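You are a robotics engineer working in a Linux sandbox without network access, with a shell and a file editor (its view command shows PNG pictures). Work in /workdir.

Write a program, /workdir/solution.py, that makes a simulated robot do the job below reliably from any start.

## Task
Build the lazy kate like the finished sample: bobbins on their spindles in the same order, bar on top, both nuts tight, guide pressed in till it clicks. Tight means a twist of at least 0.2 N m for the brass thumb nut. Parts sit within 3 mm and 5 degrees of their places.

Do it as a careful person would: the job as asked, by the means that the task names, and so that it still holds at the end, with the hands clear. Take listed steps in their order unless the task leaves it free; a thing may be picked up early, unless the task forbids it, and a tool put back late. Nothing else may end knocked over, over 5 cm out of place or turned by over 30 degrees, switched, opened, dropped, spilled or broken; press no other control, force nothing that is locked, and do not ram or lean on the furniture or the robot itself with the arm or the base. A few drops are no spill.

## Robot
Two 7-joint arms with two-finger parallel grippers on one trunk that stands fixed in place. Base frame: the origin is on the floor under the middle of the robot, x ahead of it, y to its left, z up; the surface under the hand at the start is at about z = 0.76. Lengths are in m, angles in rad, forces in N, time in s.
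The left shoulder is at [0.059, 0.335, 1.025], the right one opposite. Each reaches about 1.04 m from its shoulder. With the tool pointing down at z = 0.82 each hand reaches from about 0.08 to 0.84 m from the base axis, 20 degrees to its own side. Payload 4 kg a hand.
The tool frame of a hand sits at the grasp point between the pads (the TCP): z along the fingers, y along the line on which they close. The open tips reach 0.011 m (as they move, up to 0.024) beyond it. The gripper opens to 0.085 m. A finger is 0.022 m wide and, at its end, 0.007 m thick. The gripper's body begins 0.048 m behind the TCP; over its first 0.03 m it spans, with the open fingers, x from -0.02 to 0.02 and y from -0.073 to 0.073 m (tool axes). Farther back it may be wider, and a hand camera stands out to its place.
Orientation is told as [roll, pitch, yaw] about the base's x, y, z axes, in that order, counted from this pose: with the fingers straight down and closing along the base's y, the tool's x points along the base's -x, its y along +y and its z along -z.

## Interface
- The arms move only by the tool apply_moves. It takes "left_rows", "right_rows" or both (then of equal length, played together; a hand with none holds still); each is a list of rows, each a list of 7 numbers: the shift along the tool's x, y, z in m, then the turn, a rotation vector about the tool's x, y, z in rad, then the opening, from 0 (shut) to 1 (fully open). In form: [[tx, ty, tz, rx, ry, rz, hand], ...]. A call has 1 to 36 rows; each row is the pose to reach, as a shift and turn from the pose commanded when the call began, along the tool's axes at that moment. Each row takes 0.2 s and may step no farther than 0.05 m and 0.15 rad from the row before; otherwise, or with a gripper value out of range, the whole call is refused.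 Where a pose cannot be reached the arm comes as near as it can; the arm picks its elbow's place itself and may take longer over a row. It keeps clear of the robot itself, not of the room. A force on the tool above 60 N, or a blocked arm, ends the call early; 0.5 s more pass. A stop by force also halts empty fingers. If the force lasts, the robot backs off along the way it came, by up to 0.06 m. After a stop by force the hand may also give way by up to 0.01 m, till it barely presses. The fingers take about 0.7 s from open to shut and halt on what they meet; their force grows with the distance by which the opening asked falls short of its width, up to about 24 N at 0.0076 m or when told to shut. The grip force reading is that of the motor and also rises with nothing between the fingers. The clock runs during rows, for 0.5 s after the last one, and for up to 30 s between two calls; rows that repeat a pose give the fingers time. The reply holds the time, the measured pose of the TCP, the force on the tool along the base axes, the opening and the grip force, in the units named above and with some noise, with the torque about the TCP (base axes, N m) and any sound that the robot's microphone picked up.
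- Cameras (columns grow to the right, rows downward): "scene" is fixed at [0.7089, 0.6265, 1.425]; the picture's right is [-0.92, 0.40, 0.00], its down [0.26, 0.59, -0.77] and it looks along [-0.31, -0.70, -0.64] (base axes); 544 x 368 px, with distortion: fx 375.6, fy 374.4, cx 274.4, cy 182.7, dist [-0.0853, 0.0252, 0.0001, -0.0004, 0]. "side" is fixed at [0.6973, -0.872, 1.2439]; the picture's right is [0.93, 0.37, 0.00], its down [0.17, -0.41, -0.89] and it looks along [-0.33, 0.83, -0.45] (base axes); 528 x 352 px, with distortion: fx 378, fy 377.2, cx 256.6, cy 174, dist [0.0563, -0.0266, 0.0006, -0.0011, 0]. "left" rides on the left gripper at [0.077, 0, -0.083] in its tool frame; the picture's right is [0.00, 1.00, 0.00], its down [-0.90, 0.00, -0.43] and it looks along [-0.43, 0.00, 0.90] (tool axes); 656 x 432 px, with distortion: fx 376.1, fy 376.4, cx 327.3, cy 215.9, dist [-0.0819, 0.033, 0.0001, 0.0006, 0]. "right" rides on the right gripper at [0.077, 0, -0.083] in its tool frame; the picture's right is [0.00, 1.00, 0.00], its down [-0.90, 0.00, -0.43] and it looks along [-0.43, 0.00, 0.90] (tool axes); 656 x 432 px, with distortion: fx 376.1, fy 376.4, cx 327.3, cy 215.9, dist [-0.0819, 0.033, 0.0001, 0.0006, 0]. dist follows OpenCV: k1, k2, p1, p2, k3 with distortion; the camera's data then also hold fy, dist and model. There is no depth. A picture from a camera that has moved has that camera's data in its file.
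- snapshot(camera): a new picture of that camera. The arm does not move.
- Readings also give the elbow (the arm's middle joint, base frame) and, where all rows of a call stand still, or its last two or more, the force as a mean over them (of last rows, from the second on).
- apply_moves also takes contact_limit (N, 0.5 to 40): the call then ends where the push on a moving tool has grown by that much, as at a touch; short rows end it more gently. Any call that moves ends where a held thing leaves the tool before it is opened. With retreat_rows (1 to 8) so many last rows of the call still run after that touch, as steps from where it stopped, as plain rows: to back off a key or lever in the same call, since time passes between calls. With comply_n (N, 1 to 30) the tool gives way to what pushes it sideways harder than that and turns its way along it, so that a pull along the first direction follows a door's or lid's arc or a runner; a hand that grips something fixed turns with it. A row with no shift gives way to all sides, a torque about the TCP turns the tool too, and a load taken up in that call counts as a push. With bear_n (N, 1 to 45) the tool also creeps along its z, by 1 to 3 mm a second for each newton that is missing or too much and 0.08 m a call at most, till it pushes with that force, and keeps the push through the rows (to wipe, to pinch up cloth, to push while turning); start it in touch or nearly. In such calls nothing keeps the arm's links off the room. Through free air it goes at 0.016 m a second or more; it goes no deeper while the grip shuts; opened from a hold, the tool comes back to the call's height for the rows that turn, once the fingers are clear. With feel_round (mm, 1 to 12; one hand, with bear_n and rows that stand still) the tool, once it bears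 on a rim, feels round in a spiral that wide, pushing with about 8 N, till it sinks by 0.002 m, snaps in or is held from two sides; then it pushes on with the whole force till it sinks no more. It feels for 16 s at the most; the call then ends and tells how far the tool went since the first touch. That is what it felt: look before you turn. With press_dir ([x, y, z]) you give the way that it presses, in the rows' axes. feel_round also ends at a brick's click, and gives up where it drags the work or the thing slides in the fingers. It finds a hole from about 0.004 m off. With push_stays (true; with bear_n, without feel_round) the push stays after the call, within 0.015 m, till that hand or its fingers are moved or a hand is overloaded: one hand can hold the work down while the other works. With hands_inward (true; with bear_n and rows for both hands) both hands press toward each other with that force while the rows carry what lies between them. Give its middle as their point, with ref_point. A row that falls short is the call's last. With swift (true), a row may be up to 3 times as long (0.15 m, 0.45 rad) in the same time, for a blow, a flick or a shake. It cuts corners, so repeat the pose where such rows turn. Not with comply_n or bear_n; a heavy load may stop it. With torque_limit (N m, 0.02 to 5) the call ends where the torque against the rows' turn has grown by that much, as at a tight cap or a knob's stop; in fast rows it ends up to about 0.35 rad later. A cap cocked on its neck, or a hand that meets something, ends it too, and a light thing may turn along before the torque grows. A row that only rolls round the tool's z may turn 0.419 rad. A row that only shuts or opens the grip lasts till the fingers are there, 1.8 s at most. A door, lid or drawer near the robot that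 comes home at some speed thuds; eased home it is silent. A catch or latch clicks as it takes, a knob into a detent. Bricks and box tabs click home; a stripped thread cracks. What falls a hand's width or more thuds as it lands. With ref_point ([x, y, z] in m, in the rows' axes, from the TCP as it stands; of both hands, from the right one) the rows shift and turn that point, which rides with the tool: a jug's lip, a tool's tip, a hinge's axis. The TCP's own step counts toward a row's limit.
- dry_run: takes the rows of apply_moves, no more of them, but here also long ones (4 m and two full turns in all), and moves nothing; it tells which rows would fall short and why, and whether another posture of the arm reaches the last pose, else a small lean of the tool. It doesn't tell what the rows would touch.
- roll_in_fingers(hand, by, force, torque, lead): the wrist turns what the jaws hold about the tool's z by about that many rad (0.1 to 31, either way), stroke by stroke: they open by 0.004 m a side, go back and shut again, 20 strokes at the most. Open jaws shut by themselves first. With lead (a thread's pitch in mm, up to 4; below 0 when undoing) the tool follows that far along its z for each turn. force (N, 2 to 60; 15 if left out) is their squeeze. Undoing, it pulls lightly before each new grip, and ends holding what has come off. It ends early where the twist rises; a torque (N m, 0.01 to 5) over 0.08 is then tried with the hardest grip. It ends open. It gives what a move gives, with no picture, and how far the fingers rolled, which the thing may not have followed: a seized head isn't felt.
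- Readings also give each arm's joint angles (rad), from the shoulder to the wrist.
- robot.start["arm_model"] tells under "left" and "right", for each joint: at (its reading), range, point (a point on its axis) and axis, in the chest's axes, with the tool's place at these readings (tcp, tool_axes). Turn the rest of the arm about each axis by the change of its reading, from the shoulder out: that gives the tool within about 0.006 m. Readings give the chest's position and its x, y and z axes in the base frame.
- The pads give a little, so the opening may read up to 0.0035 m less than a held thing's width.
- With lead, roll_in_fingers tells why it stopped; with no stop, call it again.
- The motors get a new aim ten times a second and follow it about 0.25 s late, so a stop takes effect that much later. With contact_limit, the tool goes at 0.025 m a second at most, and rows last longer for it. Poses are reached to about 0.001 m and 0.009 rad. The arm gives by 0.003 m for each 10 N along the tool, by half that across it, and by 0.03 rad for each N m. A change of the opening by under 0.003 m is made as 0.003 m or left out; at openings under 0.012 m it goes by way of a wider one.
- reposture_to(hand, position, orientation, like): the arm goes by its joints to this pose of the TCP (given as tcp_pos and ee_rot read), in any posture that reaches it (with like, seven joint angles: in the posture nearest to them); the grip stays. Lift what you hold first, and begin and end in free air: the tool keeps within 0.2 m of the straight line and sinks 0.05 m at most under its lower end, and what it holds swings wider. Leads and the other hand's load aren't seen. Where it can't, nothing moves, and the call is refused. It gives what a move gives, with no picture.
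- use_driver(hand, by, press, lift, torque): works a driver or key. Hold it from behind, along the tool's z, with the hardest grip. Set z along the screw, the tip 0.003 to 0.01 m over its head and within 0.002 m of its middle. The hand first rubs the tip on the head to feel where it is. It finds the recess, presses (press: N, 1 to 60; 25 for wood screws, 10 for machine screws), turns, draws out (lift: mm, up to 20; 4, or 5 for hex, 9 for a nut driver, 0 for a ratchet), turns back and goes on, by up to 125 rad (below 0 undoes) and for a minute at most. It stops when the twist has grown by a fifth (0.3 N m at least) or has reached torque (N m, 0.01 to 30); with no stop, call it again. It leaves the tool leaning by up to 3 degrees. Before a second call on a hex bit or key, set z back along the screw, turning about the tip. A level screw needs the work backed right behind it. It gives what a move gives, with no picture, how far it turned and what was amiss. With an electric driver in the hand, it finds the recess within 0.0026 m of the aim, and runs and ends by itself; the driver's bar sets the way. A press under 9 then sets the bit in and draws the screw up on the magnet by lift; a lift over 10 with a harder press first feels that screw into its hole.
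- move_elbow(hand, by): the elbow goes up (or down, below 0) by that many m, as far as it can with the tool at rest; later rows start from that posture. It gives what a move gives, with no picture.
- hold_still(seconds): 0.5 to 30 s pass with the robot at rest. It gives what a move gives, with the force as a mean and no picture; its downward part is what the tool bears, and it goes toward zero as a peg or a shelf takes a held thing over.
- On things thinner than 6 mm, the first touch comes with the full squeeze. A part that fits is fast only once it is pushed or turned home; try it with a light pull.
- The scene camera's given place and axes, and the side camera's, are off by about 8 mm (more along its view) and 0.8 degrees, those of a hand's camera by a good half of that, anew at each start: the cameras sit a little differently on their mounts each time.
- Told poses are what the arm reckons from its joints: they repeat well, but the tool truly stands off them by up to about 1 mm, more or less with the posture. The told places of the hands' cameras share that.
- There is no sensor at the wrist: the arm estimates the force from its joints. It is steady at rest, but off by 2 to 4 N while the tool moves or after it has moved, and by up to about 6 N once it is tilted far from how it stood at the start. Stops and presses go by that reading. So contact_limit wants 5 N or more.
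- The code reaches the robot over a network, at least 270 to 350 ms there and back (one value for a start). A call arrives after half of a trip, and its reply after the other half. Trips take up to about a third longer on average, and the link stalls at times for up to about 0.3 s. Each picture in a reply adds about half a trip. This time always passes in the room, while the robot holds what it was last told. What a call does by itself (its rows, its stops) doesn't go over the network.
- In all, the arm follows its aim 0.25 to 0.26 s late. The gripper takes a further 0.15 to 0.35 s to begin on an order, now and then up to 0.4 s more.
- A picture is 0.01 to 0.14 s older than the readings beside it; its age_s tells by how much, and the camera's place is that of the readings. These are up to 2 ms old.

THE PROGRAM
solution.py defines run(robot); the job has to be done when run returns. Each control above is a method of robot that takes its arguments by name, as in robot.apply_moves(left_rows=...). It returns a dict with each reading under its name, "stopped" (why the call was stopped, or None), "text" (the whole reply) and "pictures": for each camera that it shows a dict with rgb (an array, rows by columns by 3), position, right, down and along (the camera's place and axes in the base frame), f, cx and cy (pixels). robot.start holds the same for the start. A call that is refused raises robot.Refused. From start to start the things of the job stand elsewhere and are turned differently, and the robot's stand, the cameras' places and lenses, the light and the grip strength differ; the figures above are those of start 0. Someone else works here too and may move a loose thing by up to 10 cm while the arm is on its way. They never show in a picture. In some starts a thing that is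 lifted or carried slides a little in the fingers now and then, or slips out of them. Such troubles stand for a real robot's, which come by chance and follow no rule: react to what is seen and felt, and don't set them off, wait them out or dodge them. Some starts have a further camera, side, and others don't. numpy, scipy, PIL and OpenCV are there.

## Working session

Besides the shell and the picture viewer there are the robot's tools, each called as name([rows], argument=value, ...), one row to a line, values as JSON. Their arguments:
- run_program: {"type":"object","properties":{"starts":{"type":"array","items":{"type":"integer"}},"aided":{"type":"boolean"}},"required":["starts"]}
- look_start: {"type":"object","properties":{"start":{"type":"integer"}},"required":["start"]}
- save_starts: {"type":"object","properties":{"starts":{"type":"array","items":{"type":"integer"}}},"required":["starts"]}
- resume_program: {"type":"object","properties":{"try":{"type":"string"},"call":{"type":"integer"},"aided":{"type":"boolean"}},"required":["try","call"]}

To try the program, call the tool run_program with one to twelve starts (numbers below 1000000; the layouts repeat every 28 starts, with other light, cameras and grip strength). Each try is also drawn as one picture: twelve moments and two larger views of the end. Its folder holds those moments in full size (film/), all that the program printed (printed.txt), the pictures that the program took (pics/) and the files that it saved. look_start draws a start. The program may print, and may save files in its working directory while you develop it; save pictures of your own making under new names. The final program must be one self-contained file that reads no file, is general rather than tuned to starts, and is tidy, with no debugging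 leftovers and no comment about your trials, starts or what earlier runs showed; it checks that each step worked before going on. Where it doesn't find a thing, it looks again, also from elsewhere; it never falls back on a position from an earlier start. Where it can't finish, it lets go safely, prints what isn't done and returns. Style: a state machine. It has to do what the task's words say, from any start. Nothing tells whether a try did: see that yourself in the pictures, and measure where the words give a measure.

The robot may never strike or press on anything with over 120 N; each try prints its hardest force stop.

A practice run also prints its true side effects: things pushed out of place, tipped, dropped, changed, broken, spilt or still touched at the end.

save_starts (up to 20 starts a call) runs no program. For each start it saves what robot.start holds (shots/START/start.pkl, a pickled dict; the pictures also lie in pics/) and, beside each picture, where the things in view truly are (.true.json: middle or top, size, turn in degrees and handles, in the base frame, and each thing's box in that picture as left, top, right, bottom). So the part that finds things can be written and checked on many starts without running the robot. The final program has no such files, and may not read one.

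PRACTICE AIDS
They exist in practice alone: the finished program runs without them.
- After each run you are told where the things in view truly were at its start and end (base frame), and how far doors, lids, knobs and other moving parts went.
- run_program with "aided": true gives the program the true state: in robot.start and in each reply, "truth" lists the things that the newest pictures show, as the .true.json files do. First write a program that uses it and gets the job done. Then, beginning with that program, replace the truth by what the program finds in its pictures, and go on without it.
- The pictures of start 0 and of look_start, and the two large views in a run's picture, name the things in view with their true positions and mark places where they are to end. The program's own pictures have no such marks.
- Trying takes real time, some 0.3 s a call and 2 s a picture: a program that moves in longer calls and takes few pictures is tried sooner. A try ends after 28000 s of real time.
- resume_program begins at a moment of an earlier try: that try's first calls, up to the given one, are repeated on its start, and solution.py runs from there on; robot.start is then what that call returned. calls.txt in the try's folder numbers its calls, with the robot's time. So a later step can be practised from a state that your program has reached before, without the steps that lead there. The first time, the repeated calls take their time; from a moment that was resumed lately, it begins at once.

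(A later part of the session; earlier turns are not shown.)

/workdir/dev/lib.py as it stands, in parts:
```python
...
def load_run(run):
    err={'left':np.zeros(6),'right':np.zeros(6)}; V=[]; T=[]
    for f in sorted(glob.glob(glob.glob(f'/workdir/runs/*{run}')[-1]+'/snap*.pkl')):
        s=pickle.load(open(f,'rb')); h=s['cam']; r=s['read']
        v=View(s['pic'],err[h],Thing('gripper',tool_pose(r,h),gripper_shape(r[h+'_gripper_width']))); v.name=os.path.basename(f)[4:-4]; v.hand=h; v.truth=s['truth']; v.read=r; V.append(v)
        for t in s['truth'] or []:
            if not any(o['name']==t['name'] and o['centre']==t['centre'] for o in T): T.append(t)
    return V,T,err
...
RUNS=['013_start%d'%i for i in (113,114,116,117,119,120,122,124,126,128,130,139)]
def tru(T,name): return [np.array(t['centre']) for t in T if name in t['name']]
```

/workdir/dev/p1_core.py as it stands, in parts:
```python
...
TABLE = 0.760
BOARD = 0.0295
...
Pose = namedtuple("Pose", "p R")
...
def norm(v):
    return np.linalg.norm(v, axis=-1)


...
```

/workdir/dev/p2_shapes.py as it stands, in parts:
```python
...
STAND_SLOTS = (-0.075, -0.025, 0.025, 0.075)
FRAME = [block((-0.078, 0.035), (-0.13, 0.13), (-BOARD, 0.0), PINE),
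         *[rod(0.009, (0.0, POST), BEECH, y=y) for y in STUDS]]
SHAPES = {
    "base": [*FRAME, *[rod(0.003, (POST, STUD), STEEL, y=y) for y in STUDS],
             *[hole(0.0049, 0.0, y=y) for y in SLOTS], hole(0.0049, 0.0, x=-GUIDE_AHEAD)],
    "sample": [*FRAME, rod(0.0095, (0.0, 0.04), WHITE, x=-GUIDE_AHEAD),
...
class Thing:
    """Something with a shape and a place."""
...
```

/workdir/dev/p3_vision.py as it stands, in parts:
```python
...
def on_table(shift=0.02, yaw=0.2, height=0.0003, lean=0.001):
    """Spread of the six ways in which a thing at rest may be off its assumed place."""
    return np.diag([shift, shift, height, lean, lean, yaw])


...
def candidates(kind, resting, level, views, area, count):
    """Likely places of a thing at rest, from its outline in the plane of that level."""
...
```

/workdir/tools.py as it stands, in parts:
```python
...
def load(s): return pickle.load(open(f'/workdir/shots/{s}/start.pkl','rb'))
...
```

```bash
cd /workdir && sed -i 's/hole(0.0049,/hole(0.0048,/g; s/rod(0.009, (0.0, POST)/rod(0.0091, (0.0, POST)/; s/(-BOARD, 0.0), PINE/(-0.025, 0.0), PINE/' dev/p2_shapes.py && cat > tmp/b.py <<'E'
exec(open('/workdir/dev/lib.py').read())
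np.set_printoptions(precision=2,suppress=True,linewidth=200)
E=pickle.load(open('tmp/cal.pkl','rb'))
K=[('sample','sample',UPRIGHT,TABLE+BOARD,TABLE+BOARD,1),('bobbin','bobbin',UPRIGHT,.809,.858,3),('stand','spindle stand',UPRIGHT,.792,.792,1),('bar','bar',UPRIGHT,.767,.774,1),('spindle','wooden spindle',UPRIGHT,.84,.913,3),('nut','nut',UPRIGHT,.768,.776,2),('guide','guide',UPRIGHT,.788,.816,1),('guide','guide',LYING,.7695,.7695,1)]
for run in RUNS[int(sys.argv[1])::2]:
    V,T,err=load_run(run)
    for h in err: err[h][:]=E[run][0][h]
    world=[Thing('base',Pose(*E[run][1]))]
    for kind,name,R,z,level,n in K:
        t0=time.time()
        C=candidates(kind,Pose(np.array([0,0,z]),R),level,V,WORK_AREA,n+5); t1=time.time()
        good=[];bad=[]
        for p,s in C:
            q,sup=fit(Thing(kind,p),V,world,on_table(height=0.01 if kind=='guide' else 0.0003))
            d=min([(q.p-t-([0.0215,0,0] if kind=='sample' else 0))[:2] for t in tru(T,name)],key=norm)*1000
            if norm(d)<5: good.append((round(float(s),2),round(float(sup),2),round(float(norm(d)),1),q))
            else: bad.append((round(float(sup),2),round(float(s),2),*q.p[:2].round(2).tolist()))
        if kind!='guide': world+=[Thing(kind,g[-1]) for g in good[:n]]
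        print(run[-3:],kind,'OK ' if len(good)>=n else 'MISS',[g[:3] for g in good],'bad',sorted(bad)[::-1][:2],round(t1-t0,1),round(time.time()-t1,1))
E
export OMP_NUM_THREADS=1 OPENBLAS_NUM_THREADS=1; python3 tmp/b.py 0 > tmp/o0 & python3 tmp/b.py 1 > tmp/o1; wait; cat tmp/o0 tmp/o1 | sort -k2,2 -s | tr -d ','
```

```text
113 bar OK  [(0.71 0.8 0.3)] bad [(0.53 0.39 0.59 -0.27) (0.43 0.38 0.59 -0.14)] 11.1 3.3
116 bar OK  [(0.64 0.78 0.2)] bad [(0.5 0.37 0.47 -0.44) (0.36 0.32 0.47 -0.42)] 8.8 2.5
119 bar OK  [(0.68 0.66 0.7)] bad [(0.35 0.38 0.55 -0.36) (0.33 0.4 0.56 -0.22)] 7.9 2.8
122 bar OK  [(0.71 0.81 0.7)] bad [(0.46 0.42 0.51 -0.24) (0.4 0.42 0.5 -0.11)] 10.6 2.7
126 bar OK  [(0.69 0.64 1.1)] bad [(0.37 0.37 0.56 -0.27) (0.28 0.4 0.56 -0.13)] 9.8 2.5
130 bar OK  [(0.65 0.54 1.1)] bad [(0.38 0.36 0.52 -0.34) (0.33 0.32 0.51 -0.32)] 10.8 2.6
114 bar OK  [(0.67 0.83 0.6)] bad [(0.46 0.39 0.64 -0.36) (0.37 0.39 0.61 -0.23)] 11.1 2.1
117 bar OK  [(0.7 0.77 0.8)] bad [(0.47 0.4 0.57 -0.29) (0.35 0.4 0.57 -0.16)] 8.5 2.8
120 bar OK  [(0.66 0.82 0.2)] bad [(0.41 0.38 0.55 -0.46) (0.36 0.32 0.55 -0.45)] 9.0 1.8
124 bar OK  [(0.65 0.8 1.3)] bad [(0.46 0.36 0.58 -0.41) (0.35 0.31 0.58 -0.39)] 10.3 2.6
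128 bar OK  [(0.68 0.74 0.5)] bad [(0.39 0.37 0.53 -0.33) (0.36 0.38 0.53 -0.2)] 10.4 2.1
139 bar OK  [(0.7 0.65 0.5)] bad [(0.38 0.38 0.57 -0.37) (0.31 0.4 0.58 -0.24)] 10.4 3.5
113 bobbin OK  [(0.76 0.91 0.7) (0.63 0.98 1.0) (0.63 0.88 1.0)] bad [(0.23 0.23 0.74 0.59) (0.21 0.23 0.55 -0.17)] 0.3 1.7
116 bobbin OK  [(0.78 0.86 0.5) (0.71 0.91 1.1) (0.69 0.87 1.5)] bad [(0.33 0.23 0.77 -0.44) (0.24 0.25 0.76 0.52)] 0.3 1.4
119 bobbin OK  [(0.84 0.87 1.2) (0.76 0.9 0.7) (0.75 0.92 0.9)] bad [(0.09 0.27 0.76 -0.23) (0.06 0.27 0.68 -0.34)] 0.4 1.9
122 bobbin OK  [(0.83 0.91 1.1) (0.78 0.84 0.9) (0.71 0.93 1.3)] bad [(0.17 0.22 0.62 0.48) (0.13 0.23 0.46 -0.54)] 0.3 2.2
126 bobbin OK  [(0.78 0.89 0.5) (0.73 0.91 0.9) (0.71 0.87 0.9)] bad [(0.17 0.25 0.74 0.35) (0.17 0.23 0.72 0.6)] 0.3 1.1
130 bobbin OK  [(0.72 0.75 1.2) (0.68 0.87 1.3) (0.64 0.96 1.1)] bad [(0.33 0.29 0.7 -0.29) (0.26 0.24 0.76 0.62)] 0.3 0.8
114 bobbin OK  [(0.78 0.96 1.0) (0.74 0.89 0.5) (0.56 0.84 0.7)] bad [(0.17 0.21 0.59 0.68) (0.11 0.34 0.72 -0.25)] 0.3 1.6
117 bobbin OK  [(0.78 0.65 0.9) (0.76 0.9 1.3) (0.72 0.82 1.3)] bad [(0.22 0.24 0.44 -0.33) (0.13 0.24 0.61 -0.24)] 0.2 1.5
120 bobbin OK  [(0.8 0.86 0.1) (0.75 0.89 0.7) (0.62 0.85 0.7)] bad [(0.12 0.25 0.76 -0.28) (0.1 0.26 0.66 -0.48)] 0.4 1.7
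124 bobbin OK  [(0.82 0.91 0.5) (0.75 0.92 1.1) (0.55 0.83 0.8)] bad [(0.3 0.23 0.77 -0.4) (0.23 0.24 0.76 0.37)] 0.3 1.8
128 bobbin OK  [(0.86 0.91 0.4) (0.78 0.93 1.0) (0.78 0.84 0.9)] bad [(0.24 0.24 0.76 0.37) (0.19 0.22 0.75 0.34)] 0.3 1.8
139 bobbin OK  [(0.82 0.73 0.5) (0.77 0.84 0.9) (0.75 0.67 1.1)] bad [(0.14 0.29 0.76 -0.24) (0.14 0.25 0.66 -0.44)] 0.3 2.0
113 guide OK  [(0.58 0.63 0.6)] bad [(0.81 0.51 0.65 -0.22) (0.34 0.48 0.4 0.56)] 0.3 1.0
113 guide MISS [] bad [(0.37 0.35 0.82 0.69) (0.29 0.32 0.61 -0.32)] 2.2 1.8
116 guide OK  [(0.45 0.51 0.6) (0.39 0.39 0.2)] bad [(0.6 0.46 0.6 -0.37) (0.41 0.51 0.46 -0.53)] 0.3 0.8
116 guide MISS [] bad [(0.27 0.33 0.86 -0.59) (0.25 0.37 0.83 -0.54)] 1.6 0.5
119 guide OK  [(0.82 0.83 0.8)] bad [(0.63 0.48 0.47 -0.53) (0.28 0.49 0.41 0.54)] 0.3 0.8
119 guide MISS [] bad [(0.19 0.32 0.54 -0.35) (0.17 0.32 0.54 -0.31)] 1.8 1.3
122 guide OK  [(0.7 0.89 1.1)] bad [(0.35 0.44 0.4 0.56) (0.33 0.56 0.65 -0.27)] 0.3 0.9
122 guide MISS [] bad [(0.32 0.31 0.82 0.64) (0.22 0.33 0.49 -0.24)] 1.9 1.0
126 guide OK  [(0.68 0.42 3.0)] bad [(0.6 0.5 0.7 -0.21) (0.47 0.46 0.47 -0.52)] 0.5 0.8
126 guide MISS [] bad [(0.35 0.3 0.76 0.73) (0.3 0.34 0.73 0.3)] 1.8 1.1
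130 guide OK  [(0.79 0.62 1.2)] bad [(0.78 0.44 0.46 -0.53) (0.39 0.38 0.76 -0.38)] 0.3 0.9
130 guide MISS [] bad [(0.38 0.31 0.76 0.64) (0.38 0.31 0.39 0.32)] 2.2 1.5
114 guide OK  [(0.82 0.86 0.5)] bad [(0.47 0.45 0.75 -0.27) (0.39 0.4 0.48 -0.51)] 0.2 1.0
114 guide MISS [] bad [(0.39 0.3 0.75 -0.16) (0.35 0.33 0.59 -0.23)] 1.6 1.1
117 guide OK  [(0.7 0.77 1.2)] bad [(0.87 0.51 0.65 -0.27) (0.36 0.43 0.4 0.55)] 0.3 0.9
117 guide MISS [] bad [(0.21 0.36 0.58 -0.28) (0.18 0.35 0.57 -0.0)] 1.9 2.0
120 guide OK  [(0.5 0.79 0.1)] bad [(0.59 0.4 0.77 -0.32) (0.33 0.46 0.42 0.53)] 0.2 1.0
120 guide MISS [] bad [(0.2 0.36 0.64 -0.47) (0.19 0.33 0.59 -0.28)] 1.4 1.4
124 guide OK  [(0.75 0.83 0.5)] bad [(0.3 0.44 0.47 -0.53) (0.27 0.46 0.4 0.55)] 0.4 1.0
124 guide MISS [] bad [(0.39 0.32 0.77 0.68) (0.36 0.31 0.77 0.68)] 1.9 0.8
128 guide OK  [(0.71 0.85 1.1)] bad [(0.52 0.47 0.47 -0.51) (0.33 0.49 0.7 -0.31)] 0.3 1.0
128 guide MISS [] bad [(0.23 0.33 0.76 0.66) (0.16 0.35 0.63 -0.07)] 2.0 1.6
139 guide MISS [] bad [(0.23 0.42 0.68 -0.32) (0.18 0.39 0.68 -0.29)] 0.3 1.3
139 guide OK  [(0.62 0.47 1.1)] bad [(0.32 0.42 0.63 0.13) (0.17 0.4 0.56 -0.23)] 2.2 2.6
113 nut OK  [(0.83 0.85 0.7) (0.74 0.84 0.4)] bad [(0.54 0.58 0.59 -0.09) (0.49 0.53 0.59 -0.32)] 0.4 1.9
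116 nut OK  [(0.83 0.83 0.3) (0.8 0.78 0.6)] bad [(0.63 0.44 0.45 -0.48) (0.5 0.54 0.52 -0.26)] 0.3 1.3
119 nut OK  [(0.82 0.84 0.7) (0.75 0.69 0.3)] bad [(0.5 0.49 0.55 -0.4) (0.31 0.41 0.56 -0.29)] 0.2 1.1
122 nut OK  [(0.79 0.78 0.5) (0.71 0.87 0.6)] bad [(0.55 0.5 0.51 -0.29) (0.46 0.55 0.49 -0.06)] 0.3 1.6
126 nut OK  [(0.8 0.69 0.8) (0.75 0.65 0.9)] bad [(0.48 0.49 0.56 -0.31) (0.42 0.55 0.55 -0.08)] 0.3 1.3
130 nut OK  [(0.8 0.62 0.5) (0.79 0.59 1.3)] bad [(0.35 0.51 0.48 -0.16) (0.33 0.41 0.51 -0.28)] 0.3 1.5
114 nut OK  [(0.82 0.87 0.8) (0.8 0.83 0.7)] bad [(0.56 0.51 0.66 -0.41) (0.33 0.4 0.64 -0.36)] 0.3 1.0
117 nut OK  [(0.84 0.78 0.7) (0.83 0.82 0.6)] bad [(0.51 0.51 0.56 -0.34) (0.48 0.55 0.57 -0.11)] 0.2 1.6
120 nut OK  [(0.73 0.93 0.7) (0.69 0.86 0.7)] bad [(0.53 0.57 0.57 -0.28) (0.46 0.47 0.54 -0.51)] 0.2 0.7
124 nut OK  [(0.81 0.81 0.6) (0.81 0.81 0.7)] bad [(0.55 0.56 0.6 -0.22) (0.54 0.47 0.57 -0.45)] 0.3 1.3
128 nut OK  [(0.83 0.87 0.6) (0.73 0.83 0.8)] bad [(0.5 0.49 0.53 -0.38) (0.47 0.52 0.52 -0.15)] 0.3 1.4
139 nut OK  [(0.77 0.67 0.4) (0.69 0.88 2.5)] bad [(0.41 0.54 0.58 -0.19) (0.31 0.42 0.58 -0.24)] 0.3 1.7
113 sample OK  [(0.38 0.66 0.7)] bad [(0.3 0.65 0.68 0.09) (0.22 0.38 0.64 0.06)] 9.2 9.3
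116 sample OK  [(0.43 0.66 0.8)] bad [(0.45 0.42 0.61 -0.37) (0.22 0.57 0.59 -0.06)] 7.5 7.6
119 sample OK  [(0.44 0.54 1.1)] bad [(0.41 0.43 0.71 -0.37) (0.32 0.68 0.73 -0.06)] 6.9 8.1
122 sample OK  [(0.43 0.64 0.8)] bad [(0.46 0.44 0.66 -0.27) (0.26 0.55 0.64 0.04)] 7.5 8.3
126 sample OK  [(0.45 0.51 0.9)] bad [(0.36 0.43 0.71 -0.21) (0.25 0.67 0.73 0.09)] 7.9 8.2
130 sample OK  [(0.39 0.63 2.4)] bad [(0.32 0.42 0.61 -0.27) (0.19 0.54 0.59 0.04)] 8.5 7.1
114 sample OK  [(0.36 0.75 1.1)] bad [(0.58 0.35 0.76 -0.27) (0.34 0.68 0.78 0.04)] 8.7 8.3
117 sample OK  [(0.36 0.63 1.3)] bad [(0.5 0.38 0.66 -0.27) (0.21 0.67 0.69 0.04)] 8.3 7.6
120 sample OK  [(0.4 0.79 0.3)] bad [(0.67 0.41 0.71 -0.42) (0.28 0.65 0.74 -0.11)] 5.9 7.2
124 sample OK  [(0.44 0.65 1.4)] bad [(0.43 0.41 0.71 -0.32) (0.26 0.69 0.73 -0.01)] 6.9 7.9
128 sample OK  [(0.46 0.64 0.4)] bad [(0.47 0.43 0.71 -0.32) (0.2 0.55 0.69 -0.01)] 8.3 7.6
139 sample OK  [(0.41 0.62 1.6)] bad [(0.46 0.43 0.71 -0.37) (0.3 0.64 0.74 -0.06)] 8.2 8.0
113 spindle OK  [(0.62 0.69 0.6) (0.61 0.69 0.4) (0.53 0.67 0.3)] bad [(0.16 0.44 0.42 0.54) (0.15 0.48 0.64 0.41)] 0.3 0.9
116 spindle OK  [(0.6 0.69 1.4) (0.57 0.64 1.3) (0.57 0.66 1.1)] bad [(0.43 0.44 0.71 -0.45) (0.13 0.47 0.47 -0.51)] 0.3 0.5
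119 spindle OK  [(0.63 0.57 0.4) (0.59 0.59 0.8) (0.58 0.57 0.7)] bad [(0.56 0.46 0.47 -0.51) (0.15 0.46 0.43 0.53)] 0.2 0.5
122 spindle MISS [(0.56 0.6 1.8) (0.44 0.41 2.9)] bad [(0.21 0.47 0.42 0.54) (0.12 0.45 0.47 -0.5)] 0.3 0.8
126 spindle OK  [(0.48 0.57 0.8) (0.45 0.3 1.0) (0.44 0.4 1.0)] bad [(0.27 0.44 0.72 -0.14) (0.16 0.43 0.85 0.24)] 0.3 0.9
130 spindle OK  [(0.64 0.7 0.9) (0.64 0.78 1.2) (0.63 0.69 1.2)] bad [(0.27 0.52 0.65 -0.2) (0.27 0.48 0.65 -0.33)] 0.3 1.2
114 spindle OK  [(0.56 0.85 0.6) (0.48 0.67 0.6) (0.44 0.81 0.6)] bad [(0.15 0.45 0.59 0.69) (0.11 0.42 0.61 0.69)] 0.3 0.8
117 spindle MISS [(0.54 0.51 0.9) (0.45 0.63 0.9)] bad [(0.33 0.48 0.7 -0.33) (0.33 0.44 0.7 -0.26)] 0.2 0.8
120 spindle OK  [(0.65 0.56 0.5) (0.57 0.67 0.5) (0.55 0.42 0.1)] bad [(0.17 0.44 0.7 0.55) (0.12 0.43 0.43 0.27)] 0.2 0.6
124 spindle OK  [(0.58 0.76 0.8) (0.57 0.75 1.0) (0.46 0.84 0.4)] bad [(0.3 0.47 0.68 0.3) (0.16 0.47 0.71 0.55)] 0.2 0.9
128 spindle OK  [(0.59 0.49 1.3) (0.56 0.41 1.3) (0.46 0.24 1.7)] bad [(0.46 0.45 0.47 -0.5) (0.16 0.46 0.71 0.55)] 0.3 0.8
139 spindle OK  [(0.61 0.45 0.4) (0.58 0.42 0.9) (0.57 0.5 1.1)] bad [(0.18 0.42 0.68 -0.35) (0.1 0.42 0.43 -0.09)] 0.3 1.3
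113 stand OK  [(0.62 0.57 1.6)] bad [(0.44 0.38 0.62 0.4) (0.41 0.38 0.62 0.35)] 5.8 1.9
116 stand OK  [(0.59 0.56 2.3)] bad [(0.37 0.36 0.63 0.2) (0.28 0.39 0.58 -0.02)] 5.3 1.7
119 stand OK  [(0.57 0.52 1.9)] bad [(0.44 0.37 0.74 0.22) (0.34 0.39 0.68 -0.03)] 5.6 1.7
122 stand OK  [(0.59 0.62 1.9)] bad [(0.44 0.36 0.7 0.27) (0.32 0.38 0.63 0.01)] 5.8 1.9
126 stand OK  [(0.55 0.59 0.9)] bad [(0.43 0.34 0.73 0.39) (0.31 0.38 0.68 0.06)] 5.7 1.7
130 stand OK  [(0.61 0.57 1.9)] bad [(0.46 0.37 0.6 0.34) (0.35 0.37 0.6 0.29)] 6.1 1.5
114 stand OK  [(0.61 0.65 0.6)] bad [(0.56 0.34 0.79 0.01) (0.5 0.37 0.7 0.31)] 6.4 2.3
117 stand OK  [(0.61 0.52 1.0)] bad [(0.37 0.36 0.66 0.32) (0.21 0.4 0.65 -0.23)] 4.3 1.4
120 stand OK  [(0.58 0.46 0.2)] bad [(0.43 0.33 0.74 0.18) (0.34 0.37 0.68 -0.07)] 4.8 1.5
124 stand OK  [(0.59 0.56 0.8)] bad [(0.39 0.35 0.69 0.24) (0.33 0.42 0.7 -0.28)] 6.4 1.8
128 stand OK  [(0.57 0.5 2.7)] bad [(0.42 0.38 0.68 -0.04) (0.41 0.38 0.68 0.03)] 5.7 1.5
139 stand OK  [(0.61 0.54 2.4)] bad [(0.47 0.36 0.71 0.22) (0.33 0.36 0.68 -0.1)] 5.6 1.9
```

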